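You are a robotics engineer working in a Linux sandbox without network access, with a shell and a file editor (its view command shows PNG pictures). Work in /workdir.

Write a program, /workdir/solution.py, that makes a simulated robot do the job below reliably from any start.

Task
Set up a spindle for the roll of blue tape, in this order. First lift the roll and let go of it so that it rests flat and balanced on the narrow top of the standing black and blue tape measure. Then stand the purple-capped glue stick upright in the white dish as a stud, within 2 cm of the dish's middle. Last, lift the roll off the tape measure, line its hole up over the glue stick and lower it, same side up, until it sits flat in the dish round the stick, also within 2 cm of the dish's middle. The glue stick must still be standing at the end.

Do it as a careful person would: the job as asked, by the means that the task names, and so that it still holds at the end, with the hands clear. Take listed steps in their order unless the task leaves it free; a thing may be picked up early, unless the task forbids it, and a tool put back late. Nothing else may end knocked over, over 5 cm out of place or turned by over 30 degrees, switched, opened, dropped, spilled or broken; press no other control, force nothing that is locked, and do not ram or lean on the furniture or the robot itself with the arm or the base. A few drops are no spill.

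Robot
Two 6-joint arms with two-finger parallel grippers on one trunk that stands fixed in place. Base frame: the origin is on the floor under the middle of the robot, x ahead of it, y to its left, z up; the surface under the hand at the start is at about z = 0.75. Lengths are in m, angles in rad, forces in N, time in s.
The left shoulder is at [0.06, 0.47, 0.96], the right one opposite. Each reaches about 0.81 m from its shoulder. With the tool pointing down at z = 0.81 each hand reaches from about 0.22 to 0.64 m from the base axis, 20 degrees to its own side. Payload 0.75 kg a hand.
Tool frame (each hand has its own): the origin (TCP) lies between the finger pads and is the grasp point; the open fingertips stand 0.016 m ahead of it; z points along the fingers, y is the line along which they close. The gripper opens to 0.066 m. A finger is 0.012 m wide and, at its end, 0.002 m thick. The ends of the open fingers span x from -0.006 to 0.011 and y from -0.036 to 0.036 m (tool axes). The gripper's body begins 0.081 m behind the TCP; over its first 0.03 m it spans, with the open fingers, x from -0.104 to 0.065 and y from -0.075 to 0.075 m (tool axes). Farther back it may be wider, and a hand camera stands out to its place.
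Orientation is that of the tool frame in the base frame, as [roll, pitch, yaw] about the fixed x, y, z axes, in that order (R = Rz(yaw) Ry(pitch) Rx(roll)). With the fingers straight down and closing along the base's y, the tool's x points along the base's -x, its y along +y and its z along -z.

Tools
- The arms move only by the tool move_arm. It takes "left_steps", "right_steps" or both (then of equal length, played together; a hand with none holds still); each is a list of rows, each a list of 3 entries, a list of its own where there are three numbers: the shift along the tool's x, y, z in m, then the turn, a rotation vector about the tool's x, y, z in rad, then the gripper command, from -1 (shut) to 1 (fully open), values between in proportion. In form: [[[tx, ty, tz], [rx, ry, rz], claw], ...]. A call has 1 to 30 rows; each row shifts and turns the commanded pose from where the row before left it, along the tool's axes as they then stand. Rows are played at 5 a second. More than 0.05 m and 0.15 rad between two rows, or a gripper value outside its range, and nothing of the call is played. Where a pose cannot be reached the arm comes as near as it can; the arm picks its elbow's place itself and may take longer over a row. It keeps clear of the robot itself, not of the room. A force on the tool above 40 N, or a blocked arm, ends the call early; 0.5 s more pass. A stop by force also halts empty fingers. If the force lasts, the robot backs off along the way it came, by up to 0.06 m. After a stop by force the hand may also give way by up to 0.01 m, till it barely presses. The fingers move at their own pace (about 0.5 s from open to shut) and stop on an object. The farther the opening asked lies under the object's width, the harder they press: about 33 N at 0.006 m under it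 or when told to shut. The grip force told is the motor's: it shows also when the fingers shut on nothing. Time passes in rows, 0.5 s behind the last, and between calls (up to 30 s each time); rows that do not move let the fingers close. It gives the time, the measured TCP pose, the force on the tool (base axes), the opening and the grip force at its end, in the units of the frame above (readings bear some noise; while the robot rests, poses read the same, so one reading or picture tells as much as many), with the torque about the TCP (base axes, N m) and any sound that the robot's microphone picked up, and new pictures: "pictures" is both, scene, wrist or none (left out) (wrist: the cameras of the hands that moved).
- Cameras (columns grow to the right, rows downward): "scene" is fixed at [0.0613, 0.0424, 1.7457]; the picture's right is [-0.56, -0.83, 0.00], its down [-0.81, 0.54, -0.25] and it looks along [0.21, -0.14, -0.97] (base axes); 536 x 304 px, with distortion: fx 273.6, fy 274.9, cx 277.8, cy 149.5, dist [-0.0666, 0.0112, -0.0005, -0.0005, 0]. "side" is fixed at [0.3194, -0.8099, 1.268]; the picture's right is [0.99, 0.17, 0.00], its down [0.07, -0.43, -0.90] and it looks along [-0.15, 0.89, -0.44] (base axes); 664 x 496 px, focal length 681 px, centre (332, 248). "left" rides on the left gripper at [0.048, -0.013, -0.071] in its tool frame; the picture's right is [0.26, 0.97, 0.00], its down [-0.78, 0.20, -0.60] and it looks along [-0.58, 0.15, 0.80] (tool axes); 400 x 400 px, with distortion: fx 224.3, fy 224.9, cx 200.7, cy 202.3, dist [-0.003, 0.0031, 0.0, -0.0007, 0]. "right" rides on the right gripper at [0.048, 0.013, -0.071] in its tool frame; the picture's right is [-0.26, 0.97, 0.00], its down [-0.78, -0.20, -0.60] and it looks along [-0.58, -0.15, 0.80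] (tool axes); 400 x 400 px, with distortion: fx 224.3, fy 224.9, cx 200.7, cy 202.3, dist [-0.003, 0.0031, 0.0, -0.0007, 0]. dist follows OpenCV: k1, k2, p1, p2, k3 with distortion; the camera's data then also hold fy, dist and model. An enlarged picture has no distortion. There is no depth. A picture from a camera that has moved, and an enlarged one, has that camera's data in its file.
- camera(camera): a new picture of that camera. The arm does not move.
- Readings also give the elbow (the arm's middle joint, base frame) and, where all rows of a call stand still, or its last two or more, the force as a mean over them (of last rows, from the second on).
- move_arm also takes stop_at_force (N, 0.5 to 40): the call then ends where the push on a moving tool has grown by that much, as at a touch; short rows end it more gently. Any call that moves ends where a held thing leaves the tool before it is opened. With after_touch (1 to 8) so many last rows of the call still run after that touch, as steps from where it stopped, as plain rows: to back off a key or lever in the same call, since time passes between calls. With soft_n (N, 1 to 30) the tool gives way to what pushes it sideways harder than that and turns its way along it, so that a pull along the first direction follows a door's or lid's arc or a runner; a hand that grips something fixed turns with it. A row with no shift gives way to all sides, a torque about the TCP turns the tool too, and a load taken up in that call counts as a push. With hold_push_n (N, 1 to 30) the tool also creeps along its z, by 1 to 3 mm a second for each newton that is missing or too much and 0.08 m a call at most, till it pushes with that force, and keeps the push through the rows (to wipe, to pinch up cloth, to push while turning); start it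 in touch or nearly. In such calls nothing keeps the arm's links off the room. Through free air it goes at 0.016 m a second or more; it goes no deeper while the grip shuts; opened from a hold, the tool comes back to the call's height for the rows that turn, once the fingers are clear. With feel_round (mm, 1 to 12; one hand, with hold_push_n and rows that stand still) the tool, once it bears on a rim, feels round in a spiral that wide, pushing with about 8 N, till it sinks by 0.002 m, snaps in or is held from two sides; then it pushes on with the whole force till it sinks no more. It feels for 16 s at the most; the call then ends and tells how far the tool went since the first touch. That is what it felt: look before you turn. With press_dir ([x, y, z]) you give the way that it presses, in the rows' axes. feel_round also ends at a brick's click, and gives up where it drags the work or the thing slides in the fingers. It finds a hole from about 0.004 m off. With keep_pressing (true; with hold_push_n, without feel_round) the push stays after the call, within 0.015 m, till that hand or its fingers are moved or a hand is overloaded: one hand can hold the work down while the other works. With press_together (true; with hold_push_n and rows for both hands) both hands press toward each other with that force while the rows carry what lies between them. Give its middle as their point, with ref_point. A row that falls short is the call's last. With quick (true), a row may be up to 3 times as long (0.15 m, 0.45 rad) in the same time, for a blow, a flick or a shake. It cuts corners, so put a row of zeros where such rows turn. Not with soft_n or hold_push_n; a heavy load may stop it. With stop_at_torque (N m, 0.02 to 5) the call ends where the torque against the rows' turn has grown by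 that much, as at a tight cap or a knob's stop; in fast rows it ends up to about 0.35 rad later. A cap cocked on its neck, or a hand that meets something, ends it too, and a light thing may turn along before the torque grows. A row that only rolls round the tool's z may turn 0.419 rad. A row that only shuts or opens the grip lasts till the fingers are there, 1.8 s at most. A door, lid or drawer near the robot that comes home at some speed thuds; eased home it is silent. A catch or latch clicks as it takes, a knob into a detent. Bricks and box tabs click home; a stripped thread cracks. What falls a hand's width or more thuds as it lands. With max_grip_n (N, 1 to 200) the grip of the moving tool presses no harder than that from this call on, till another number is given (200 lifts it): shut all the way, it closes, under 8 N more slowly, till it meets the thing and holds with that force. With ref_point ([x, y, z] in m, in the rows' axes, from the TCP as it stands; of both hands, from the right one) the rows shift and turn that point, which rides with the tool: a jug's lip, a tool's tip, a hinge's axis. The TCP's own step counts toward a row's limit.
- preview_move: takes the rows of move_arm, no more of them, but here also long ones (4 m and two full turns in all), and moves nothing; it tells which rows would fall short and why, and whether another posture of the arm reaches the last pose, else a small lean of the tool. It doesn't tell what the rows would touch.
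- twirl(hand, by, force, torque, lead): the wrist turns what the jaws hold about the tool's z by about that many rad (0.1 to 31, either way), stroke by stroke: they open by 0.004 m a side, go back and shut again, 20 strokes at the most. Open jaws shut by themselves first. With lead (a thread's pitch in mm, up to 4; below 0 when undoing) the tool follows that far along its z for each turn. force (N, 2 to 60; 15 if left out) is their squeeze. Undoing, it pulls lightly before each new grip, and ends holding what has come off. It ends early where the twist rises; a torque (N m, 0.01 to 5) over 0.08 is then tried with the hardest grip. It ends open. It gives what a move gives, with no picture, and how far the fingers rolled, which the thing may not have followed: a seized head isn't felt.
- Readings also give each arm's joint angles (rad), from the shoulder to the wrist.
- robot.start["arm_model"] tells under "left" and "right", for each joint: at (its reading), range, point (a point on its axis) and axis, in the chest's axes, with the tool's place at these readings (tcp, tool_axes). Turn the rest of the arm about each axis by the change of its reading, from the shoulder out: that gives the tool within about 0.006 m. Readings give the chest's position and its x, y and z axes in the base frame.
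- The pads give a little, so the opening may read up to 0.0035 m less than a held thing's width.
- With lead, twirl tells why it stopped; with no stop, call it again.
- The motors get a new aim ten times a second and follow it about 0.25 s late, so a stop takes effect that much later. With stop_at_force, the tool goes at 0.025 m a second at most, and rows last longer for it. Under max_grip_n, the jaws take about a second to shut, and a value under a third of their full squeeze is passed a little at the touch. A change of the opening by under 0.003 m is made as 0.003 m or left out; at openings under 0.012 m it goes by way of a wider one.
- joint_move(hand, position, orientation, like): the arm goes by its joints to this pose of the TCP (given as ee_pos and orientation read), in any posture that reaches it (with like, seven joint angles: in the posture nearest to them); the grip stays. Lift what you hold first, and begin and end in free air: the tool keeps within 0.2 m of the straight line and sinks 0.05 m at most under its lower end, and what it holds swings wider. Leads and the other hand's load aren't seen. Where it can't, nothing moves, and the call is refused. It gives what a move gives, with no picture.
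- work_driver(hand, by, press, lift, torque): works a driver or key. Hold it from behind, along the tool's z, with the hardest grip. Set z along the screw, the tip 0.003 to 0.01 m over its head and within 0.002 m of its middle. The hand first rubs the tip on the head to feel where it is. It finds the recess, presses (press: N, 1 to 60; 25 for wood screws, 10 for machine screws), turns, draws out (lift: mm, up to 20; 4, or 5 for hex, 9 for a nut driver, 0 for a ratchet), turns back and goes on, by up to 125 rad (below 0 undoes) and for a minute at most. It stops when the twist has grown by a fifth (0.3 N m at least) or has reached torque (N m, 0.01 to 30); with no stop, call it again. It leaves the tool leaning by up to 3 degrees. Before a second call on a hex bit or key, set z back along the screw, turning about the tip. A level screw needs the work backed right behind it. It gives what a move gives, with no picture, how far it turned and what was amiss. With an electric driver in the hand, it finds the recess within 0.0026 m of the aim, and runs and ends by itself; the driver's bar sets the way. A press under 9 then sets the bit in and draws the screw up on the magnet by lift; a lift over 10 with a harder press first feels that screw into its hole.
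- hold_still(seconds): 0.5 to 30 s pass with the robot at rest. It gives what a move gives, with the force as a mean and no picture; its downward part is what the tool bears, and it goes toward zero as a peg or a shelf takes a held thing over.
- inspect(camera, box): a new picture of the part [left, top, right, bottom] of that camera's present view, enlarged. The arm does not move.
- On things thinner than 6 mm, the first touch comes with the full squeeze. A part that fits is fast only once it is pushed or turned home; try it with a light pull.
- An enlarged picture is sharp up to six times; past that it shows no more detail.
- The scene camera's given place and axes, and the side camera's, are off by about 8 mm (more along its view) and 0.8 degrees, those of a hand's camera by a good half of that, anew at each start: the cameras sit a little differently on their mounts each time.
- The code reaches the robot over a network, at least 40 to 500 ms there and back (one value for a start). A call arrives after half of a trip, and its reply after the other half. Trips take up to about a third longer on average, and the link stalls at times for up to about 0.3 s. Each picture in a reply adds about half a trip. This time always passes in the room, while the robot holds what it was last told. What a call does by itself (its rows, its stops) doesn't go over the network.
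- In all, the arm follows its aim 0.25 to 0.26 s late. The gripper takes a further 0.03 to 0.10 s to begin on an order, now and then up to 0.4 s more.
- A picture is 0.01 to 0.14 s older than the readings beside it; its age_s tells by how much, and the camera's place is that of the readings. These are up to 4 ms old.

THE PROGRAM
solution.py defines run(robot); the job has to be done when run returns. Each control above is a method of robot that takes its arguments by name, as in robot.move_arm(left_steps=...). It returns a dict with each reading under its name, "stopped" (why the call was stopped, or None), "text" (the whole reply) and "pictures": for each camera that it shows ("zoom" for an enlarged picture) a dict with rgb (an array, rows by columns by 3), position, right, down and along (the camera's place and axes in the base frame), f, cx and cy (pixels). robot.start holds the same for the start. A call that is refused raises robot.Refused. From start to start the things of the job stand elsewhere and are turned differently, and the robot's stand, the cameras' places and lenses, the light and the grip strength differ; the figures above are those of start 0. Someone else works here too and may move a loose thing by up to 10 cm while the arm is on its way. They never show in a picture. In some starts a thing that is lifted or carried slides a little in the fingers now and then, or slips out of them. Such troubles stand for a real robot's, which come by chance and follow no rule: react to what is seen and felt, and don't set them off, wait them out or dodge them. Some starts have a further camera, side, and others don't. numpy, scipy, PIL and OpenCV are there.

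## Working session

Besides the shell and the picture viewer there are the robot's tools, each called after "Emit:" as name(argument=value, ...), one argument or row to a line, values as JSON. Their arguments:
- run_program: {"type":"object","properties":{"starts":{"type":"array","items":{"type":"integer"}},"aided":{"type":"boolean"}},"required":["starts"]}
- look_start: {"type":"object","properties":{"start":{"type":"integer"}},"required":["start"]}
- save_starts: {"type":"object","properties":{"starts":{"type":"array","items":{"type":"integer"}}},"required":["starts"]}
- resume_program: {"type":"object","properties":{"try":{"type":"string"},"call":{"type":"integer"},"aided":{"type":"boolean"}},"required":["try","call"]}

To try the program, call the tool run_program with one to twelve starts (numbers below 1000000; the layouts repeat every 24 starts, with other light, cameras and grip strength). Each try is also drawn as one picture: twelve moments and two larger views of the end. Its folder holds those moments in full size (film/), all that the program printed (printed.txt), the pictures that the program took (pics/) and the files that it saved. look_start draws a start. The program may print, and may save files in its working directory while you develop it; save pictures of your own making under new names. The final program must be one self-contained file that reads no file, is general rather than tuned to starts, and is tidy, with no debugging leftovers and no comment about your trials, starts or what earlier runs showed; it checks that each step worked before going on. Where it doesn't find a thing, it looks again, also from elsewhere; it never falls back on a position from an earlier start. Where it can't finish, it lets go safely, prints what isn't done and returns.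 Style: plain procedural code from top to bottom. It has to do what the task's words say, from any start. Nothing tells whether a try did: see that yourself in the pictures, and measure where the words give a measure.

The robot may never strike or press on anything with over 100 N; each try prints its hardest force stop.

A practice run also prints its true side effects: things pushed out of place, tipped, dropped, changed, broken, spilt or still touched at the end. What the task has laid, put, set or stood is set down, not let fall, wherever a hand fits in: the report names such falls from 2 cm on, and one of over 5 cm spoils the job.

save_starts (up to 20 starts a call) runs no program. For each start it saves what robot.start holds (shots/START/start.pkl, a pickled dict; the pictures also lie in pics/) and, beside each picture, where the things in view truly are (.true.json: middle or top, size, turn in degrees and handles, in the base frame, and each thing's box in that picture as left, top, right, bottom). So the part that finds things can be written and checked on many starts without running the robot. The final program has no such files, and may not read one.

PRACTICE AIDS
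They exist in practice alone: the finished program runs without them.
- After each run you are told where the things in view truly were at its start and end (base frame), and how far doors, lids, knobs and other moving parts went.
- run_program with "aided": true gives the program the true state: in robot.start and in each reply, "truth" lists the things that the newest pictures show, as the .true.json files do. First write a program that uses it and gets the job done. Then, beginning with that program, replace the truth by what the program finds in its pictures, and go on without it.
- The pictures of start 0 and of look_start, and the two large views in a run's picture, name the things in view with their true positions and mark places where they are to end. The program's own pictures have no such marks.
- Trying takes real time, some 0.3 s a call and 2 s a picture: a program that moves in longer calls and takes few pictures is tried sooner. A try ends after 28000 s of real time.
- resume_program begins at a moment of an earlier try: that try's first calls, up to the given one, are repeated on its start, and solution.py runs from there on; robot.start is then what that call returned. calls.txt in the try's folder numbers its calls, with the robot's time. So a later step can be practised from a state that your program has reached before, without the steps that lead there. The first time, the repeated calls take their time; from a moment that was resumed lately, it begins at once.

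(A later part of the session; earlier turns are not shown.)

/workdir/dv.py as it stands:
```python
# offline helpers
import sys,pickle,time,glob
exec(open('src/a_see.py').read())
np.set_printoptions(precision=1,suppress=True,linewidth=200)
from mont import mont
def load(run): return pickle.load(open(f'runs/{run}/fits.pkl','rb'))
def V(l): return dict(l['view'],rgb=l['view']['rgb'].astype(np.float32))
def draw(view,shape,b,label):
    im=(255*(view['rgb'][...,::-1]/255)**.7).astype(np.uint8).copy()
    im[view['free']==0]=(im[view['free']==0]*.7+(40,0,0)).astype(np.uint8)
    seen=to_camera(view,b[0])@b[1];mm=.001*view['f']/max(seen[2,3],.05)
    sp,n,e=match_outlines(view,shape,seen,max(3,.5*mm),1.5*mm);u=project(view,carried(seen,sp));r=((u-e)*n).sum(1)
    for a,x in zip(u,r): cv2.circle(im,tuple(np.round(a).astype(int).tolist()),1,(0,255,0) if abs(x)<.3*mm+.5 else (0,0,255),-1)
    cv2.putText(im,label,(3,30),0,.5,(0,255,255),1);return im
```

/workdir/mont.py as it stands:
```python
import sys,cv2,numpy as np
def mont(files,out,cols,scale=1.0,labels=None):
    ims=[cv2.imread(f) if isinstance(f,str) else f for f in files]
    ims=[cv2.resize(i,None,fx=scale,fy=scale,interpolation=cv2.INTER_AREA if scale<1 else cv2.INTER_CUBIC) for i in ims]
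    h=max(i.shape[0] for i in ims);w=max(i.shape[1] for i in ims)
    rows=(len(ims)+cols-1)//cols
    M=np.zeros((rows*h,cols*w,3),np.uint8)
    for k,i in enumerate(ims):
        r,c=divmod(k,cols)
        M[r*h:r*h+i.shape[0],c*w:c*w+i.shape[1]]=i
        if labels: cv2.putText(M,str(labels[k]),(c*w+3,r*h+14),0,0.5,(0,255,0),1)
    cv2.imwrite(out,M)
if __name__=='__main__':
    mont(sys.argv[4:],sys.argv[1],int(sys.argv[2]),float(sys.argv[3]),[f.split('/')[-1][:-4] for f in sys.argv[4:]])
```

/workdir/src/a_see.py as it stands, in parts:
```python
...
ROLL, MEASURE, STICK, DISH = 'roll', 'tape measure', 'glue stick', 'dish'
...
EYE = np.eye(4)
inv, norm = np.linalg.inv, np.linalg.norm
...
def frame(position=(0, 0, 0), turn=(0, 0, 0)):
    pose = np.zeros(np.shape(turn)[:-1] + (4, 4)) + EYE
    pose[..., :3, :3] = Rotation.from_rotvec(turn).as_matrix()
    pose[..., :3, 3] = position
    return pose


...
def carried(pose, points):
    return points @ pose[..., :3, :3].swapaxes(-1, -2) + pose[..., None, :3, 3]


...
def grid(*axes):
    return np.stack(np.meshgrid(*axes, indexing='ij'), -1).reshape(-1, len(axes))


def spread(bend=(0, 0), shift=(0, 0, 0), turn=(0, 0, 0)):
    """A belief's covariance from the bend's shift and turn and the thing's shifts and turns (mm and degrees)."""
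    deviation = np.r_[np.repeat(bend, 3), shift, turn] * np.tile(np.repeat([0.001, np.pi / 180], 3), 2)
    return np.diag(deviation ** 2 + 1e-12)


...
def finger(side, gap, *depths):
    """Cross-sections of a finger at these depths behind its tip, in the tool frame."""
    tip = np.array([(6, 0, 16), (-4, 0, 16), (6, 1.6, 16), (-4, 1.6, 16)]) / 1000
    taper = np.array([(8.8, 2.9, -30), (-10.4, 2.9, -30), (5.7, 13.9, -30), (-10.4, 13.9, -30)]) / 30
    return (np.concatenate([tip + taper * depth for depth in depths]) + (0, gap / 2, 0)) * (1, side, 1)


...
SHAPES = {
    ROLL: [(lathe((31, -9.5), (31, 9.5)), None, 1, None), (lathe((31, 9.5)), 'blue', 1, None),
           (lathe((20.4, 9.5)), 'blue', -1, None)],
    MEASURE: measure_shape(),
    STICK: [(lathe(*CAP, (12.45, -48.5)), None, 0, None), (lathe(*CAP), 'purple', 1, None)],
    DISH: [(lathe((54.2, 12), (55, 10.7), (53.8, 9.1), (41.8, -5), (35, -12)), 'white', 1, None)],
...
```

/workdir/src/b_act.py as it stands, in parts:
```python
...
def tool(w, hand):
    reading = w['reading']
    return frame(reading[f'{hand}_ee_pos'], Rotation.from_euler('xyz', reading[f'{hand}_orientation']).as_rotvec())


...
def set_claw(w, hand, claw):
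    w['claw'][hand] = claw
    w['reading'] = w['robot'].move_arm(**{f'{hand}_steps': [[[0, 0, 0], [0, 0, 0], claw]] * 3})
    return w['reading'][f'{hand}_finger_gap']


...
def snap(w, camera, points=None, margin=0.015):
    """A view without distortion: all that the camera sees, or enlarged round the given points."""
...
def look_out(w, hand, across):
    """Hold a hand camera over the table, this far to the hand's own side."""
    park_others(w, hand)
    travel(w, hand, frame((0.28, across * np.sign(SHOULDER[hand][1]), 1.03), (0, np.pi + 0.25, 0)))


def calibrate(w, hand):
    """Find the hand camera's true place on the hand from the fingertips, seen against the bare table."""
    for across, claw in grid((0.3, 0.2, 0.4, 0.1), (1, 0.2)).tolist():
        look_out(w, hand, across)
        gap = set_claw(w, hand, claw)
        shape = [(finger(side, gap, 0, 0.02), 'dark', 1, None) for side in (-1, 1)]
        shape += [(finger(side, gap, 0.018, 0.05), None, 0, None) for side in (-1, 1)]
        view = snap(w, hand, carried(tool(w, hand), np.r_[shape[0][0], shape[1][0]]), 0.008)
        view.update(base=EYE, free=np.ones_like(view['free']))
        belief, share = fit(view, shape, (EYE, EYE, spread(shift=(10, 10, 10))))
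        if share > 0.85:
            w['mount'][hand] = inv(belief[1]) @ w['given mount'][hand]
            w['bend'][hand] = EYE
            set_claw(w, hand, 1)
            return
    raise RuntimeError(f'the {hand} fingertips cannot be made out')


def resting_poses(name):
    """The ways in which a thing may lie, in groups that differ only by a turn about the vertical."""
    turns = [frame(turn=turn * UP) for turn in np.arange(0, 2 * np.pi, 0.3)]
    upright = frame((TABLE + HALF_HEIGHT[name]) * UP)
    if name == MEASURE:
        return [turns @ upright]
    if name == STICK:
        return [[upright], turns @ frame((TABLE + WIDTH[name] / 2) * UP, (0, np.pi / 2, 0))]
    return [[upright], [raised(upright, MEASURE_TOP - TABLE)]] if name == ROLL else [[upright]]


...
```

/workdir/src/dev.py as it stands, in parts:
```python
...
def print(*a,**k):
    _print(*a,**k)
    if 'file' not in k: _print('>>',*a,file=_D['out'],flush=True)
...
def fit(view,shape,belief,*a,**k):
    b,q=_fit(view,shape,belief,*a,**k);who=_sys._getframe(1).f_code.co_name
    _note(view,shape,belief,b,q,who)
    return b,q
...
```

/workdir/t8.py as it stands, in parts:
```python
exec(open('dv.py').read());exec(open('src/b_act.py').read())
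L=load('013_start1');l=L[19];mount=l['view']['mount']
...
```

```bash
cd /workdir && cat ed.py && python3 - <<'E'
exec(open('ed.py').read())
s=open('src/b_act.py').read()
a=s.index("def calibrate(");b=s.index("def resting_poses")
s=s[:a]+'''def calibrate(w, hand):
    """Find the hand camera's true place on the hand from the fingertips, seen against the bare table."""
    best, best_share = None, 0.7
    for across, claw in grid((0.3, 0.2, 0.4, 0.1), (1, 0.2)).tolist():
        look_out(w, hand, across)
        gap = set_claw(w, hand, claw)
        shape = [(finger(side, gap, 0, 0.02), 'dark', 1, None) for side in (-1, 1)]
        shape += [(finger(side, gap, 0.018, 0.05), None, 0, None) for side in (-1, 1)]
        view = snap(w, hand, carried(tool(w, hand), np.r_[shape[0][0], shape[1][0]]), 0.008)
        view.update(base=EYE, free=np.ones_like(view['free']))
        belief, share = fit(view, shape, (EYE, EYE, spread(shift=(10, 10, 10), turn=(2, 2, 2))))
        if share > best_share:
            best, best_share = belief, share
        if share > 0.88:
            break
    if not best:
        raise RuntimeError(f'the {hand} fingertips cannot be made out')
    w['mount'][hand], w['bend'][hand] = inv(best[1]) @ w['given mount'][hand], EYE
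    set_claw(w, hand, 1)


'''+s[b:]
open('src/b_act.py','w').write(s)
E
grep -n ">>\|STOPPED\|SOUND" runs/023_start49/dev.txt | cut -c1-200; grep "fit" runs/023_start49/dev.txt | grep -v calibrate | sed -n 1,50p | cut -c1-230
```

```text
import re
def rd(f): return open('src/'+f).read()
def wr(f,s): open('src/'+f,'w').write(s)
def setfn(s,name,new):
    """replace top-level function"""
    m=re.search(r'^def '+name+r'\(.*?(?=^\S|\Z)',s,flags=re.S|re.M)
    i=s.index('def '+name+'(');
    m=re.compile(r'\n\n\n(?=\S)|\n\Z').search(s,i)
    return s[:i]+new.strip('\n')+s[m.start():] if new else s[:i]+s[m.end():]
def rep(s,a,b):
    assert s.count(a)==1,(s.count(a),a)
    return s.replace(a,b)
28:>> roll by left cost 1.82 lean 25
98:>> Setback: the tape measure is not where it was.
149:>> Setback: the tape measure is not where it was.
194:>> Setback: the tape measure is not where it was.
242:>> Setback: the tape measure is not where it was.
291:>> Setback: the tape measure is not where it was.
293:   STOPPED stopped in row 9 (left hand): the held thing left the tool; the commanded pose is now the measured one | clock: 218.3 left_ee_pos: [0.3444, 0.411, 0.9913] left_orientation: [-3.044, 0.1
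294:>> Setback: the roll is not in the fingers.
312:>> roll by left cost 0.00 lean 0
342:   STOPPED stopped in row 4 (left hand): the held thing left the tool; the commanded pose is now the measured one | clock: 262.3 left_ee_pos: [0.359, 0.3929, 0.8107] left_orientation: [-3.052, 0.0
343:>> Setback: the roll is not in the fingers.
374:>> roll by left cost 0.00 lean 0
440:>> touch False at 0.7
460:>> roll put on tape measure: off [-0.3  0.2  0.8] mm, tilt 1.4
470:>> glue stick by right cost 0.00 lean 0
542:>> touch False at 1.5
564:>> glue stick put on dish: off [-1.6 -0.4  1.3] mm, tilt 2.0
574:>> roll by left cost 0.18 lean 5
646:>> touch True at -0.0
670:>> roll put on None: off [ 0.5 -0.9  1. ] mm, tilt 0.9
688:>> roll by right cost 0.76 lean 0
764:>> touch False at 4.6
789:>> roll put on glue stick: off [ 0.  -0.7  1. ] mm, tilt 0.1
809:>> The spindle is set up.
  fit7 c28 search dish q=1.00 pose [ 446.6 -162.9  760.7] tilt 0.1 rel [-141.8  179.7  895.9] d [-4.1  1.  11.7] bend [  0.   -4.3 -10.3] [ 0. -0.  0.] T[28] [ 461. -161.  762.] tilt 0 yaw -146.0
  fit8 c28 search dish q=1.00 pose [ 446.5 -162.7  760.7] tilt 0.1 rel [-141.8  179.7  895.9] d [-29.6   3.2  10.8] bend [  0.2  -4.4 -10.3] [ 0. -0.  0.] T[28] [ 461. -161.  762.] tilt 0 yaw -146.0
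  fit9 c28 search dish q=1.00 pose [ 446.8 -163.   760.7] tilt 0.1 rel [-141.8  179.7  895.9] d [ 26.1 -17.1  19.5] bend [ -0.2  -4.2 -10.3] [ 0. -0.  0.] T[28] [ 461. -161.  762.] tilt 0 yaw -146.0
  fit10 c29 search glue stick q=0.93 pose [ 391.3 -279.5  798.5] tilt 0.0 rel [-239.8   84.   885.2] d [-1.3 -0.3  2. ] bend [ 0.  -0.7 -1.6] [-0. -0.  0.] T[29] [ 402. -278.  798.] tilt 0 yaw -79.0
  fit11 c29 search glue stick q=0.94 pose [ 391.2 -279.6  798.5] tilt 0.0 rel [-239.8   84.   885.3] d [12.9 14.7 -4.2] bend [-0.1 -0.8 -1.7] [-0. -0.  0.] T[29] [ 402. -278.  798.] tilt 0 yaw -79.0
  fit12 c29 search glue stick q=0.93 pose [ 391.4 -279.4  798.5] tilt 0.0 rel [-239.8   84.   885.1] d [-13.4 -11.9   6.9] bend [ 0.1 -0.6 -1.6] [-0. -0.  0.] T[29] [ 402. -278.  798.] tilt 0 yaw -79.0
  fit13 c30 search roll q=0.96 pose [ 313.1 -123.4  759.5] tilt 0.0 rel [-68.7  65.7 930.3] d [-0.2 -2.  -2.2] bend [0.  1.1 2.6] [-0. -0.  0.] T[30] [ 325. -122.  759.] tilt 0 yaw -164.0
  fit14 c31 search tape measure q=0.71 pose [404.8 122.7 784.7] tilt 0.1 rel [144.8 197.8 849.8] d [-1.5  0.4 -0.2] bend [0. 0. 0.] [-0. -0.  0.] T[31] [420. 124. 783.] tilt 1 yaw 1.0
  fit15 c31 search tape measure q=0.28 pose [433.3 101.8 784.7] tilt 0.0 rel [117.1 217.6 840.4] d [-1.8  1.3 -1.6] bend [0.  0.4 0.9] [-0.  0. -0.] T[31] [420. 124. 783.] tilt 1 yaw 1.0
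  fit16 c31 search tape measure q=0.19 pose [417.8 106.7 784.7] tilt 0.0 rel [126.  205.6 846.8] d [ 0.2  1.8 -0.6] bend [-0.  -0.1 -0.1] [ 0. -0.  0.] T[31] [420. 124. 783.] tilt 1 yaw 1.0
  fit17 c34 search roll q=0.98 pose [ 323.4 -121.2  759.5] tilt 0.1 rel [ 39.9  -8.  116.9] d [ 0.7 -0.2 -7.6] bend [ 2.6 -0.2  5.8] [-4.9  1.7  2.2] T[34] [ 325. -122.  759.] tilt 0 yaw -164.0
  fit18 c39 follow roll q=0.95 pose [ 330.4 -115.1  759.5] tilt 0.1 rel [21.1  3.8 58.7] d [-2.   3.4 -1.6] bend [6.9 4.1 5.8] [-6.4  1.5  1.4] T[39] [ 325. -122.  759.] tilt 0 yaw -164.0
  fit19 c41 follow roll q=0.94 pose [ 330.  -118.4  759.5] tilt 0.2 rel [ 8.1  0.3 38. ] d [-1.2  0.9  0.1] bend [5.6 1.8 7.1] [-6.2  1.5  1.8] T[41] [ 325. -122.  759.] tilt 0 yaw -164.0
  fit20 c48 check_grasp roll q=0.88 pose [ 0.3  0.1 10. ] tilt 154.4 rel [ 0.3  0.1 10. ] d [-1.9  0.8  0.3] bend [ 0. -0. -0.] [ 0.  0. -0.] T[48] [ 326. -122.  760.] tilt 0 yaw -164.0
  fit21 c74 check_grasp roll q=0.85 pose [ 0.2  0.2 10. ] tilt 154.5 rel [ 0.2  0.2 10. ] d [-0.   0.1  0.1] bend [ 0. -0. -0.] [ 0.  0. -0.] T[74] [ 329. -121.  875.] tilt 1 yaw -162.0
  fit22 c76 check_grasp roll q=0.90 pose [ 0.3  0.2 10. ] tilt 154.5 rel [ 0.3  0.2 10. ] d [ 0.1  0.  -0. ] bend [-0. -0.  0.] [ 0. -0. -0.] T[76] [422. 206. 894.] tilt 4 yaw -143.0
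  fit23 c78 search tape measure q=0.35 pose [415.6 179.7 784.7] tilt 0.0 rel [ 37.  -27.6 113.4] d [-3.8  0.1  0.2] bend [6.3 2.  8.3] [-6.6  1.1  2.2] T[78] [420. 124. 783.] tilt 1 yaw 1.0
  fit24 c78 search tape measure q=0.23 pose [433.7 164.1 784.7] tilt 0.0 rel [ 15.8 -24.9 126.6] d [-0.6  0.7  0.8] bend [5.3 1.7 6.5] [-6.3  1.7  1.9] T[78] [420. 124. 783.] tilt 1 yaw 1.0
  fit25 c78 search tape measure q=0.18 pose [393.4 176.3 784.7] tilt 0.0 rel [ 49.1 -44.4 109.6] d [ 0.4  0.3 -0.4] bend [5.7 1.8 7.2] [-6.1  1.5  1.8] T[78] [420. 124. 783.] tilt 1 yaw 1.0
  fit26 c79 search tape measure q=0.32 pose [413.  181.2 784.7] tilt 0.0 rel [ 40.4 -26.5 116.3] d [-2.8 -0.2  4.4] bend [4.5 1.4 4.9] [-5.9  1.7  1.7] T[79] [420. 124. 783.] tilt 1 yaw 1.0
  fit27 c79 search tape measure q=0.20 pose [417.8 145.1 784.7] tilt 0.0 rel [ 14.9 -47.8 129.8] d [-2.3 -0.4  3.4] bend [5.  1.6 5.9] [-5.6  1.6  1.6] T[79] [420. 124. 783.] tilt 1 yaw 1.0
  fit28 c79 search tape measure q=0.21 pose [426.7 137.6 784.7] tilt 0.0 rel [  3.8 -46.9 134. ] d [ 1.7  0.5 -0.2] bend [5.5 1.7 6.9] [-5.6  1.7  1.5] T[79] [420. 124. 783.] tilt 1 yaw 1.0
  fit29 c80 search tape measure q=0.30 pose [413.9 181.7 784.7] tilt 0.0 rel [ 40.1 -25.9 115.8] d [-0.5  1.8  2.5] bend [4.7 1.4 5.3] [-6.1  1.5  1.8] T[80] [420. 124. 783.] tilt 1 yaw 1.0
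  fit30 c80 search tape measure q=0.21 pose [419.  147.7 784.7] tilt 0.0 rel [ 14.6 -46.7 127. ] d [ 1.9 -0.  -1.7] bend [5.8 1.8 7.5] [-6.3  1.7  1.6] T[80] [420. 124. 783.] tilt 1 yaw 1.0
  fit31 c80 search tape measure q=0.23 pose [434.5 162.7 784.7] tilt 0.0 rel [ 14.9 -25.  127.2] d [-1.2  0.5  1.3] bend [5.4 1.7 6.6] [-6.2  1.4  1.8] T[80] [420. 124. 783.] tilt 1 yaw 1.0
  fit32 c82 check_grasp roll q=0.86 pose [ 0.3  0.2 10. ] tilt 154.4 rel [ 0.3  0.2 10. ] d [0.1 0.  0. ] bend [-0. -0. -0.] [ 0. -0. -0.] T[82] [347.  67. 901.] tilt 2 yaw -142.0
  fit33 c84 search tape measure q=0.76 pose [412.1 138.8 784.7] tilt 0.0 rel [ 56.   91.7 112.6] d [0.6 5.2 2.3] bend [4.3 1.5 4.7] [-6.   0.9  1.5] T[84] [420. 124. 783.] tilt 1 yaw 1.0
  fit34 c84 search tape measure q=0.13 pose [418.5 151.7 784.7] tilt 0.0 rel [ 60.9 104.  112.1] d [-0.2  2.6  4.6] bend [4.  1.4 4.1] [-6.3  1.2  2.2] T[84] [420. 124. 783.] tilt 1 yaw 1.0
  fit35 c84 search tape measure q=0.15 pose [423.  128.2 784.7] tilt 0.0 rel [ 39.7  90.7 116.9] d [ 1.2 -2.2 -2.1] bend [6.4 1.9 8.5] [-6.4  1.7  2. ] T[84] [420. 124. 783.] tilt 1 yaw 1.0
  fit36 c86 follow tape measure q=0.11 pose [412.1 138.6 784.7] tilt 0.0 rel [ -8.7 -81.7 122.3] d [-0.   0.   0.5] bend [4.3 1.5 4.4] [-5.9  0.8  1.6] T[86] [420. 124. 783.] tilt 1 yaw 1.0
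  fit37 c87 check_grasp roll q=0.94 pose [ 0.4  0.2 10. ] tilt 154.4 rel [ 0.4  0.2 10. ] d [ 0. -0. -0.] bend [-0.  0.  0.] [-0. -0.  0.] T[87] [428. 231. 878.] tilt 3 yaw -143.0
  fit38 c89 search tape measure q=0.34 pose [419.4 147.1 784.7] tilt 0.0 rel [ -8.3 -69.4 121.9] d [ 1.7 -0.4 -0.3] bend [4.4 1.5 4.9] [-5.3  1.2  1.1] T[89] [420. 124. 783.] tilt 1 yaw 1.0
  fit39 c89 search tape measure q=0.14 pose [430.2 135.4 784.7] tilt 0.0 rel [-22.  -71.  128.9] d [1.5 0.1 0.3] bend [4.1 1.4 4.2] [-5.8  0.8  1.5] T[89] [420. 124. 783.] tilt 1 yaw 1.0
  fit40 c89 search tape measure q=0.16 pose [424.1 185.8 784.7] tilt 0.0 rel [ 11.6 -40.4 106.9] d [ 0.8  1.1 -4.8] bend [6.  2.  8.2] [-6.   0.9  1.6] T[89] [420. 124. 783.] tilt 1 yaw 1.0
  fit41 c90 search tape measure q=0.33 pose [419.4 145.4 784.7] tilt 0.0 rel [ -8.2 -70.4 123.9] d [ 1.8 -1.4  1.5] bend [3.9 1.3 3.8] [-5.3  0.9  1.1] T[90] [420. 124. 783.] tilt 1 yaw 1.0
  fit42 c90 search tape measure q=0.27 pose [420.3 142.5 784.7] tilt 0.0 rel [ -9.4 -71.3 127.2] d [14.  -0.2 -1.5] bend [2.9 1.  1.9] [-5.1  0.8  1. ] T[90] [420. 124. 783.] tilt 1 yaw 1.0
  fit43 c90 search tape measure q=0.17 pose [423.9 185.5 784.7] tilt 0.0 rel [ 11.7 -40.5 107.4] d [ 0.7  0.9 -4.4] bend [5.9 1.9 7.9] [-6.   1.   1.6] T[90] [420. 124. 783.] tilt 1 yaw 1.0
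  fit44 c91 search tape measure q=0.29 pose [419.5 146.2 784.7] tilt 0.0 rel [ -8.5 -70.  123.3] d [ 2.  -0.2  0.5] bend [4.  1.4 4.1] [-5.3  1.2  1.1] T[91] [420. 124. 783.] tilt 1 yaw 1.0
  fit45 c91 search tape measure q=0.21 pose [428.3 153.8 784.7] tilt 0.0 rel [ -9.8 -58.6 123.2] d [-1.1 -3.8  1.7] bend [4.  1.4 4. ] [-5.5  1.3  1.3] T[91] [420. 124. 783.] tilt 1 yaw 1.0
  fit46 c91 search tape measure q=0.19 pose [425.3 139.6 784.7] tilt 0.0 rel [-16.3 -71.3 127.3] d [ 7.7  0.6 -1.7] bend [3.6 1.2 3.3] [-5.7  1.1  1.5] T[91] [420. 124. 783.] tilt 1 yaw 1.0
  fit47 c94 search dish q=1.00 pose [ 446.6 -162.9  760.7] tilt 0.1 rel [-141.8  179.7  895.8] d [-4.1  1.  11.7] bend [  0.   -4.3 -10.3] [ 0. -0.  0.] T[94] [ 461. -161.  762.] tilt 0 yaw -146.0
  fit48 c94 search dish q=1.00 pose [ 446.5 -162.7  760.7] tilt 0.1 rel [-141.8  179.7  895.8] d [-29.6   3.2  10.8] bend [  0.2  -4.3 -10.3] [ 0. -0.  0.] T[94] [ 461. -161.  762.] tilt 0 yaw -146.0
  fit49 c94 search dish q=1.00 pose [ 446.8 -163.   760.7] tilt 0.1 rel [-141.8  179.7  895.8] d [ 26.2 -17.1  19.4] bend [ -0.2  -4.2 -10.3] [ 0. -0.  0.] T[94] [ 461. -161.  762.] tilt 0 yaw -146.0
  fit50 c95 search glue stick q=0.94 pose [ 391.3 -279.5  798.5] tilt 0.0 rel [-239.8   84.   885.2] d [-1.3 -0.3  2. ] bend [ 0.  -0.7 -1.6] [-0.  0. -0.] T[95] [ 402. -278.  798.] tilt 0 yaw -79.0
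  fit51 c95 search glue stick q=0.93 pose [ 391.3 -279.6  798.5] tilt 0.0 rel [-239.8   84.   885.2] d [13.  14.7 -4.4] bend [-0.1 -0.8 -1.6] [-0. -0.  0.] T[95] [ 402. -278.  798.] tilt 0 yaw -79.0
  fit52 c95 search glue stick q=0.92 pose [ 391.3 -279.4  798.5] tilt 0.0 rel [-239.8   84.   885.3] d [-13.4 -11.9   7.1] bend [ 0.1 -0.7 -1.8] [-0. -0.  0.] T[95] [ 402. -278.  798.] tilt 0 yaw -79.0
  fit53 c96 search tape measure q=0.68 pose [404.9 122.7 784.7] tilt 0.1 rel [144.7 197.8 849.6] d [-1.5  0.4 -0.4] bend [0.  0.1 0.2] [-0. -0.  0.] T[96] [420. 124. 783.] tilt 1 yaw 1.0
  fit54 c96 search tape measure q=0.29 pose [432.3 101.8 784.7] tilt 0.0 rel [117.4 217.2 841.8] d [-1.5  0.9 -0.2] bend [ 0.  -0.1 -0.1] [-0. -0.  0.] T[96] [420. 124. 783.] tilt 1 yaw 1.0
  fit55 c96 search tape measure q=0.22 pose [415.3 108.  784.7] tilt 0.0 rel [127.9 202.7 845.3] d [ 2.1 -1.  -2.1] bend [-0.   0.9  2.2] [-0. -0.  0.] T[96] [420. 124. 783.] tilt 1 yaw 1.0
  fit56 c97 search tape measure q=0.63 pose [404.8 122.8 784.7] tilt 0.1 rel [144.9 197.9 850.1] d [-1.7  1.4 -0.4] bend [ 0.  -0.1 -0.2] [-0. -0.  0.] T[97] [420. 124. 783.] tilt 1 yaw 1.0
```

```bash
cd /workdir && python3 mont.py v/a.png 4 0.9 runs/023_start49/d0{23,26,33,36,38,41}.jpg; ls runs/023_start49/pics | sed -n 14,30p; sed -n 66,97p runs/023_start49/dev.txt | grep -v fit | cut -c1-200
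```

```text
012_zoom.png
015_zoom.json
015_zoom.png
019_zoom.json
019_zoom.png
022_zoom.json
022_zoom.png
029_zoom.json
029_zoom.png
032_zoom.json
032_zoom.png
033_zoom.json
033_zoom.png
034_zoom.json
034_zoom.png
036_zoom.json
036_zoom.png
c71 t87 rise short 0.3 l at [ 329.6 -117.3  853.9] err [-2.   0.2 75.8] rot [0.2 0.1 0.3] gap 60.9 F [ 1.5  0.3 -9.2]
c72 t89 rise short -0.8 l at [ 329.9 -118.3  873.1] err [ 0.4  0.  95. ] rot [0.1 0.1 0.2] gap 60.9 F [-2.   0.  -9.1]
c73 t90 rise short 0.8 l at [ 329.5 -117.3  893.9] err [ -1.    0.1 115.8] rot [0.  0.2 0. ] gap 60.9 F [-0.5 -0.3 -9. ]
c75 t95 travel l at [425.1 213.1 911.9] err [ 3.3 -5.2  5.7] rot [-2.4 -1.5  0. ] gap 60.9 F [17.   1.1 -4.2]
c81 t100 travel l at [346.1  73.4 916.5] err [-4.4  1.7 10.3] rot [ 1.  -1.3  0.3] gap 60.9 F [-14.1   0.5  -0.9]
c85 t105 travel l at [431.8 237.1 896.1] err [  2.2  -2.1 -10.1] rot [-0.3  1.4 -0.2] gap 60.9 F [ 8.5  0.5 -6. ]
```

View /workdir/v/a.png

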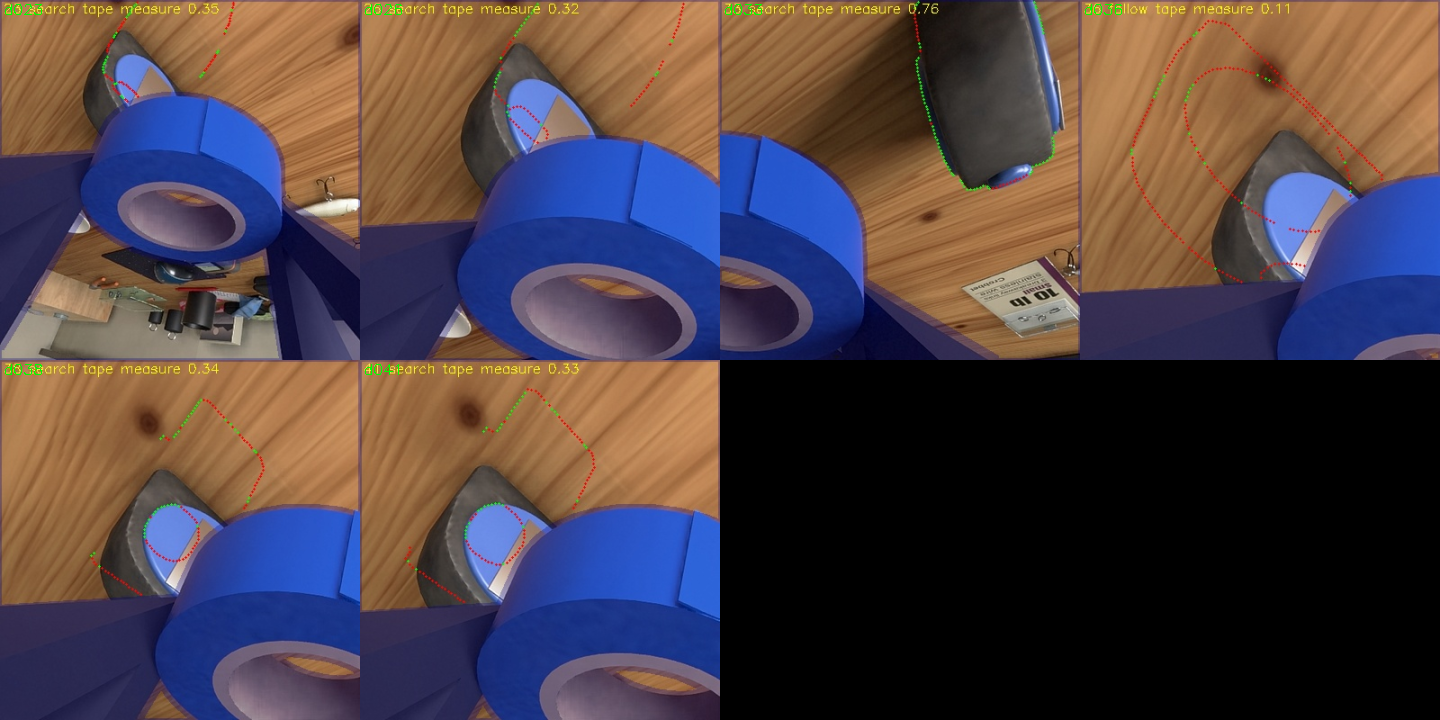

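```bash
cd /workdir && cat > t1.py <<'E'
exec(open('dv.py').read())
L=load('023_start49')
t=L[23]['truth']['tape measure'];print(t)
ims=[]
for l in L:
    if l['name']==MEASURE and l['k'] in (23,26,33,36,38) or l['name']==MEASURE and l['who']=='follow':
        if l['k']>200: continue
        v=V(l);best=None
        for yaw in (0,np.pi):
            pose=frame((.420,.124,.7847),(0,0,np.radians(1)+yaw))
            b,q=fit(v,SHAPES[MEASURE],(l['prior'][0],pose,spread((8,3),(0.3,0.3,0.3),(.3,.3,2))))
            if best is None or q>best[1]: best=b,q,yaw
        b,q,yaw=best
        print(l['k'],l['who'],f'{q:.2f}',yaw,b[0][:3,3]*1e3,np.degrees(Rotation.from_matrix(b[0][:3,:3]).as_rotvec()),'tool',v['base'][:3,3]*1e3, 'prior pose yaw',np.degrees(np.arctan2(l['post'][1][1,0],l['post'][1][0,0])).round())
        ims.append(draw(v,SHAPES[MEASURE],b,f'{l["k"]} {q:.2f}'))
mont(ims[:8],'v/a.png',4,.9)
E
python3 t1.py
```

```text
{'name': 'tape measure', 'centre': [0.42, 0.124, 0.783], 'size': [0.072, 0.032, 0.067], 'yaw': 1.0, 'tilt': 1, 'foot_top_z': [0.75, 0.817], 'call': 78}
23 search 0.77 0 [  5.8 -10.3   4.9] [-2.9  3.7  5. ] tool [424.7 214.9 911.7] prior pose yaw -81.0
26 search 0.80 0 [10.4 -8.3  8.2] [-1.9  1.5  6.3] tool [424.6 215.  911.7] prior pose yaw -83.0
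33 search 0.78 0 [-0.7 -3.   7.8] [-3.4  0.6  6.4] tool [346.3  73.6 916.7] prior pose yaw 9.0
36 follow 0.70 0 [10.5 -9.1  6.9] [-2.2  1.8  5.9] tool [431.2 238.5 895.5] prior pose yaw 9.0
38 search 0.70 0 [ 9.  -9.5  5. ] [-2.5  2.7  5.6] tool [431.2 238.6 895.8] prior pose yaw 100.0
82 follow 0.68 0 [10.5 -8.6  6.5] [-2.3  1.5  6. ] tool [430.8 232.7 891.9] prior pose yaw 8.0
122 follow 0.72 0 [10.6 -8.3  7.3] [-2.1  1.2  6.2] tool [430.9 231.2 893.3] prior pose yaw 8.0
165 follow 0.71 0 [10.7 -8.5  6.8] [-2.3  1.1  6.3] tool [431.5 230.6 890. ] prior pose yaw 8.0
```

```bash
cd /workdir && cat > t1.py <<'E'
exec(open('dv.py').read())
import glob
# replay size_up: locate then follow, old prior vs yaw-widened prior
for run in sorted(glob.glob('runs/02[23]*')):
    try: L=load(run[5:])
    except Exception: continue
    prev=None
    for i,l in enumerate(L):
        if l['who']=='follow' and l['name'] in (MEASURE,DISH,STICK):
            c=[m for m in L[:i] if m['who']=='search' and m['name']==l['name'] and np.allclose(m['post'][1],l['prior'][1])]
            if not c: continue
            m=c[-1]
            way=norm(l['view']['base'][:3,3]-m['view']['base'][:3,3])
            if way<.06: continue
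            s=''
            for extra in (0,0.05):
                bend,pose,cov=m['prior'];cov=cov.copy();up=m['view']['base'][2,:3]
                cov[3:6,3:6]+=np.outer(up,up)*extra**2
                b,q=fit(V(m),SHAPES[m['name']],(bend,pose,cov),anywhere=True)
                b2,q2=fit(V(l),SHAPES[m['name']],(b[0],b[1],b[2]+spread((0.5 + 10 * way, 0.15 + 3 * way))),least=18)
                r=np.degrees(Rotation.from_matrix(b2[0][:3,:3]).as_rotvec())
                t=l['truth'][{MEASURE:'tape measure',DISH:'trinket dish',STICK:'glue stick'}[l['name']]]
                s+=f" | {q:.2f} {q2:.2f} yaw {r@up:5.1f} err {(b2[1][:2,3]-t['centre'][:2])*1e3}"
            print(run[5:],l['k'],l['name'][:4],s,flush=True)
E
python3 t1.py
```

```text
022_start14 23 tape  | 0.90 0.84 yaw  -5.2 err [4.5 3.6] | 0.91 0.85 yaw  -5.8 err [3.9 3.8]
022_start16 21 tape  | 0.87 0.80 yaw   3.4 err [0.9 4.9] | 0.87 0.79 yaw   4.2 err [1.7 4.3]
022_start16 52 dish  | 0.81 0.89 yaw  -0.0 err [-2.  -3.8] | 0.82 0.89 yaw  -1.1 err [-0.4 -3. ]
022_start16 87 glue  | 1.00 0.99 yaw   3.8 err [1.5 2.9] | 1.00 0.99 yaw   4.1 err [2.  2.9]
022_start17 21 tape  | 0.80 0.76 yaw   0.5 err [ 1.6 -0.4] | 0.81 0.78 yaw   0.6 err [ 1.7 -0.5]
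022_start17 51 dish  | 0.94 0.82 yaw   1.0 err [ 1.5 -0.8] | 0.94 0.81 yaw   0.9 err [ 1.2 -1. ]
022_start17 88 glue  | 0.88 0.81 yaw   1.5 err [-2.2 -1.7] | 0.89 0.78 yaw   1.6 err [-2.1 -1.7]
022_start18 22 tape  | 0.85 0.78 yaw  -1.4 err [-0.1  0.7] | 0.85 0.80 yaw  -2.0 err [-1.   0.8]
022_start18 54 dish  | 0.90 0.84 yaw   0.5 err [0.9 0.7] | 0.90 0.84 yaw   0.7 err [1.  0.8]
022_start18 113 glue  | 0.97 0.87 yaw   0.3 err [2.1 0.1] | 0.97 0.88 yaw   0.3 err [2.1 0. ]
022_start19 21 tape  | 0.87 0.90 yaw  -0.9 err [ 0.8 -0.4] | 0.87 0.89 yaw  -1.1 err [ 0.4 -0.4]
022_start19 54 dish  | 0.85 0.82 yaw   2.4 err [1.2 8.2] | 0.85 0.83 yaw   3.0 err [1.4 8.5]
022_start19 111 glue  | 0.95 0.85 yaw   2.9 err [-1.5  8.7] | 0.95 0.82 yaw   3.0 err [-1.5  8.8]
022_start20 27 tape  | 0.83 0.70 yaw   2.2 err [ 3.4 -1.5] | 0.83 0.68 yaw   2.9 err [ 4.3 -2.1]
022_start20 57 dish  | 0.94 0.64 yaw   0.6 err [14.2 -5.4] | 0.93 0.65 yaw   0.6 err [14.4 -5. ]
022_start20 96 glue  | 0.87 0.92 yaw   2.9 err [ 5.1 -3.4] | 0.89 0.92 yaw   3.1 err [ 5.4 -3.5]
022_start21 24 tape  | 0.77 0.84 yaw  -2.1 err [ 2.4 -1.6] | 0.78 0.86 yaw  -2.7 err [ 1.5 -1.4]
022_start21 59 dish  | 0.75 0.95 yaw   1.3 err [2.2 1.5] | 0.75 0.94 yaw   1.7 err [2.3 1.8]
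022_start21 91 dish  | 0.72 0.86 yaw   1.6 err [3.7 4.7] | 0.70 0.87 yaw   1.6 err [3.6 4.6]
022_start21 123 dish  | 0.78 0.87 yaw   2.2 err [ 4.3 11.4] | 0.68 0.87 yaw   2.3 err [ 4.1 10.7]
022_start21 154 dish  | 0.82 0.86 yaw   1.7 err [6.2 9.9] | 0.84 0.87 yaw   1.5 err [5.6 9.5]
022_start21 186 dish  | 0.71 0.89 yaw   1.7 err [4.3 9.7] | 0.71 0.89 yaw   1.7 err [4.3 9.7]
022_start21 232 dish  | 0.72 0.87 yaw   1.6 err [ 5.5 11.5] | 0.70 0.87 yaw   1.5 err [ 5.5 11.3]
022_start23 22 tape  | 0.83 0.89 yaw  -2.8 err [ 3.2 -7.2] | 0.83 0.89 yaw  -3.2 err [ 2.5 -6.6]
022_start23 56 dish  | 0.95 0.62 yaw  -0.5 err [-3.7  4.8] | 0.96 0.62 yaw  -0.6 err [-3.7  4.9]
022_start23 93 glue  | 0.98 0.98 yaw  -2.1 err [-0.5 -5.6] | 0.98 0.98 yaw  -2.1 err [-0.5 -5.8]
023_start21 24 tape  | 0.79 0.86 yaw  -2.2 err [ 2.5 -1.6] | 0.79 0.86 yaw  -2.8 err [ 1.4 -1.5]
023_start21 59 dish  | 0.77 0.91 yaw   1.1 err [1.9 1.3] | 0.77 0.92 yaw   1.5 err [2.1 1.4]
023_start21 118 glue  | 0.92 0.95 yaw   1.6 err [0.8 2.9] | 0.91 0.95 yaw   1.6 err [0.8 2.9]
023_start48 36 tape  | 0.90 0.86 yaw   0.2 err [ 1.7 -1.4] | 0.90 0.85 yaw   0.2 err [ 1.7 -1.4]
023_start48 66 dish  | 0.90 0.82 yaw  -0.5 err [1.1 3.4] | 0.90 0.83 yaw  -0.6 err [1.1 3.4]
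023_start48 137 glue  | 0.97 0.91 yaw  -0.5 err [1.1 3.8] | 0.97 0.89 yaw  -0.5 err [1.1 3.8]
023_start49 36 tape  | 0.76 0.11 yaw   1.3 err [-7.9 14.6] | 0.74 0.75 yaw  -8.2 err [3.4 4.8]
023_start49 82 tape  | 0.78 0.12 yaw   1.0 err [-7.3 13. ] | 0.78 0.71 yaw  -8.4 err [3.4 3. ]
023_start49 122 tape  | 0.78 0.17 yaw   2.1 err [-6.4 14.6] | 0.80 0.68 yaw  -8.5 err [3.2 3.2]
023_start49 165 tape  | 0.81 0.13 yaw   0.9 err [-7.  12.7] | 0.79 0.65 yaw  -8.6 err [3.3 2.4]
023_start49 208 tape  | 0.88 0.13 yaw   0.9 err [-6.4 13. ] | 0.30 0.21 yaw  -5.4 err [12.3  9.7]
023_start49 267 tape  | 0.82 0.82 yaw  -5.2 err [-2.1  2. ] | 0.82 0.88 yaw  -6.2 err [-3.6  2.1]
023_start49 297 dish  | 0.73 0.77 yaw   0.7 err [4.5 8. ] | 0.70 0.76 yaw   0.4 err [4.4 7.9]
023_start49 361 glue  | 0.99 0.79 yaw   0.4 err [3.8 5.7] | 0.99 0.82 yaw   0.4 err [3.8 5.5]
023_start50 25 tape  | 0.80 0.75 yaw   0.3 err [ 1.2 -1.8] | 0.80 0.74 yaw   0.3 err [ 1.3 -1.8]
023_start50 61 dish  | 0.90 0.92 yaw   0.1 err [3.2 3.5] | 0.90 0.92 yaw  -0.1 err [3.2 3.4]
023_start50 128 glue  | 0.94 0.89 yaw   0.2 err [2.1 3.3] | 0.94 0.89 yaw   0.2 err [2.1 3.2]
023_start51 37 tape  | 0.87 0.77 yaw   1.4 err [ 1.7 -2.7] | 0.86 0.76 yaw   1.8 err [ 2.3 -3.2]
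023_start51 70 dish  | 0.89 0.87 yaw   0.8 err [2.7 1.6] | 0.89 0.89 yaw   1.1 err [2.6 1.5]
023_start51 130 glue  | 0.93 0.92 yaw   1.6 err [ 3.4 -1.1] | 0.93 0.91 yaw   1.7 err [ 3.5 -1. ]
023_start52 30 tape  | 0.77 0.72 yaw   1.9 err [-0.1 -1.5] | 0.78 0.70 yaw   2.4 err [ 0.9 -2.1]
023_start52 63 dish  | 0.86 0.77 yaw  -1.5 err [ 3.  -0.3] | 0.87 0.78 yaw  -2.0 err [ 2.6 -0.3]
023_start52 102 glue  | 0.85 0.92 yaw  -1.5 err [-0.3  0.6] | 0.88 0.92 yaw  -1.7 err [-0.2  0.6]
023_start53 39 tape  | 0.87 0.87 yaw  -1.7 err [ 0.8 -0.8] | 0.87 0.82 yaw  -2.0 err [ 0.3 -0.6]
023_start53 69 dish  | 0.92 1.00 yaw  -1.7 err [ 0.5 -1.4] | 0.94 1.00 yaw  -1.9 err [ 0.  -1.7]
023_start53 106 glue  | 0.97 0.95 yaw  -1.8 err [-3.  -1.2] | 0.97 0.94 yaw  -1.8 err [-3.  -1.3]
023_start54 21 tape  | 0.81 0.86 yaw  -1.7 err [ 4.1 -1.3] | 0.81 0.86 yaw  -2.0 err [ 3.6 -0.9]
023_start54 51 dish  | 0.85 0.66 yaw  -1.4 err [2.2 9.2] | 0.86 0.69 yaw  -2.3 err [4.  7.4]
023_start54 88 glue  | 1.00 0.99 yaw  -2.1 err [ 2.5 -1.5] | 1.00 0.99 yaw  -2.3 err [ 2.3 -1.6]
023_start55 22 tape  | 0.73 0.86 yaw  -2.6 err [ 1.7 -1.2] | 0.75 0.84 yaw  -3.2 err [ 1.  -0.9]
023_start55 53 dish  | 0.81 0.80 yaw  -1.0 err [8.3 4.8] | 0.82 0.77 yaw  -1.6 err [7.8 4.4]
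023_start55 117 glue  | 0.93 0.85 yaw  -1.0 err [6.8 3.1] | 0.93 0.83 yaw  -0.9 err [6.9 3.1]
023_start56 27 tape  | 0.86 0.94 yaw   0.7 err [3.4 0.2] | 0.86 0.92 yaw   1.1 err [4.  0.1]
023_start56 60 dish  | 0.88 0.97 yaw   1.2 err [ 3.5 -5.6] | 0.89 0.97 yaw   1.5 err [ 3.7 -5.3]
023_start56 126 glue  | 0.97 0.94 yaw   1.9 err [ 3.6 -5.6] | 0.97 0.94 yaw   2.0 err [ 3.7 -5.5]
023_start60 41 tape  | 0.85 0.82 yaw  -0.5 err [-1.2 -4.7] | 0.84 0.80 yaw  -0.6 err [-1.4 -4.6]
023_start60 71 dish  | 0.81 0.76 yaw   0.9 err [2.  6.4] | 0.81 0.76 yaw   1.4 err [2.1 6.4]
023_start60 128 glue  | 0.96 0.93 yaw   1.1 err [1.2 6.9] | 0.95 0.96 yaw   1.2 err [1.3 7. ]
```

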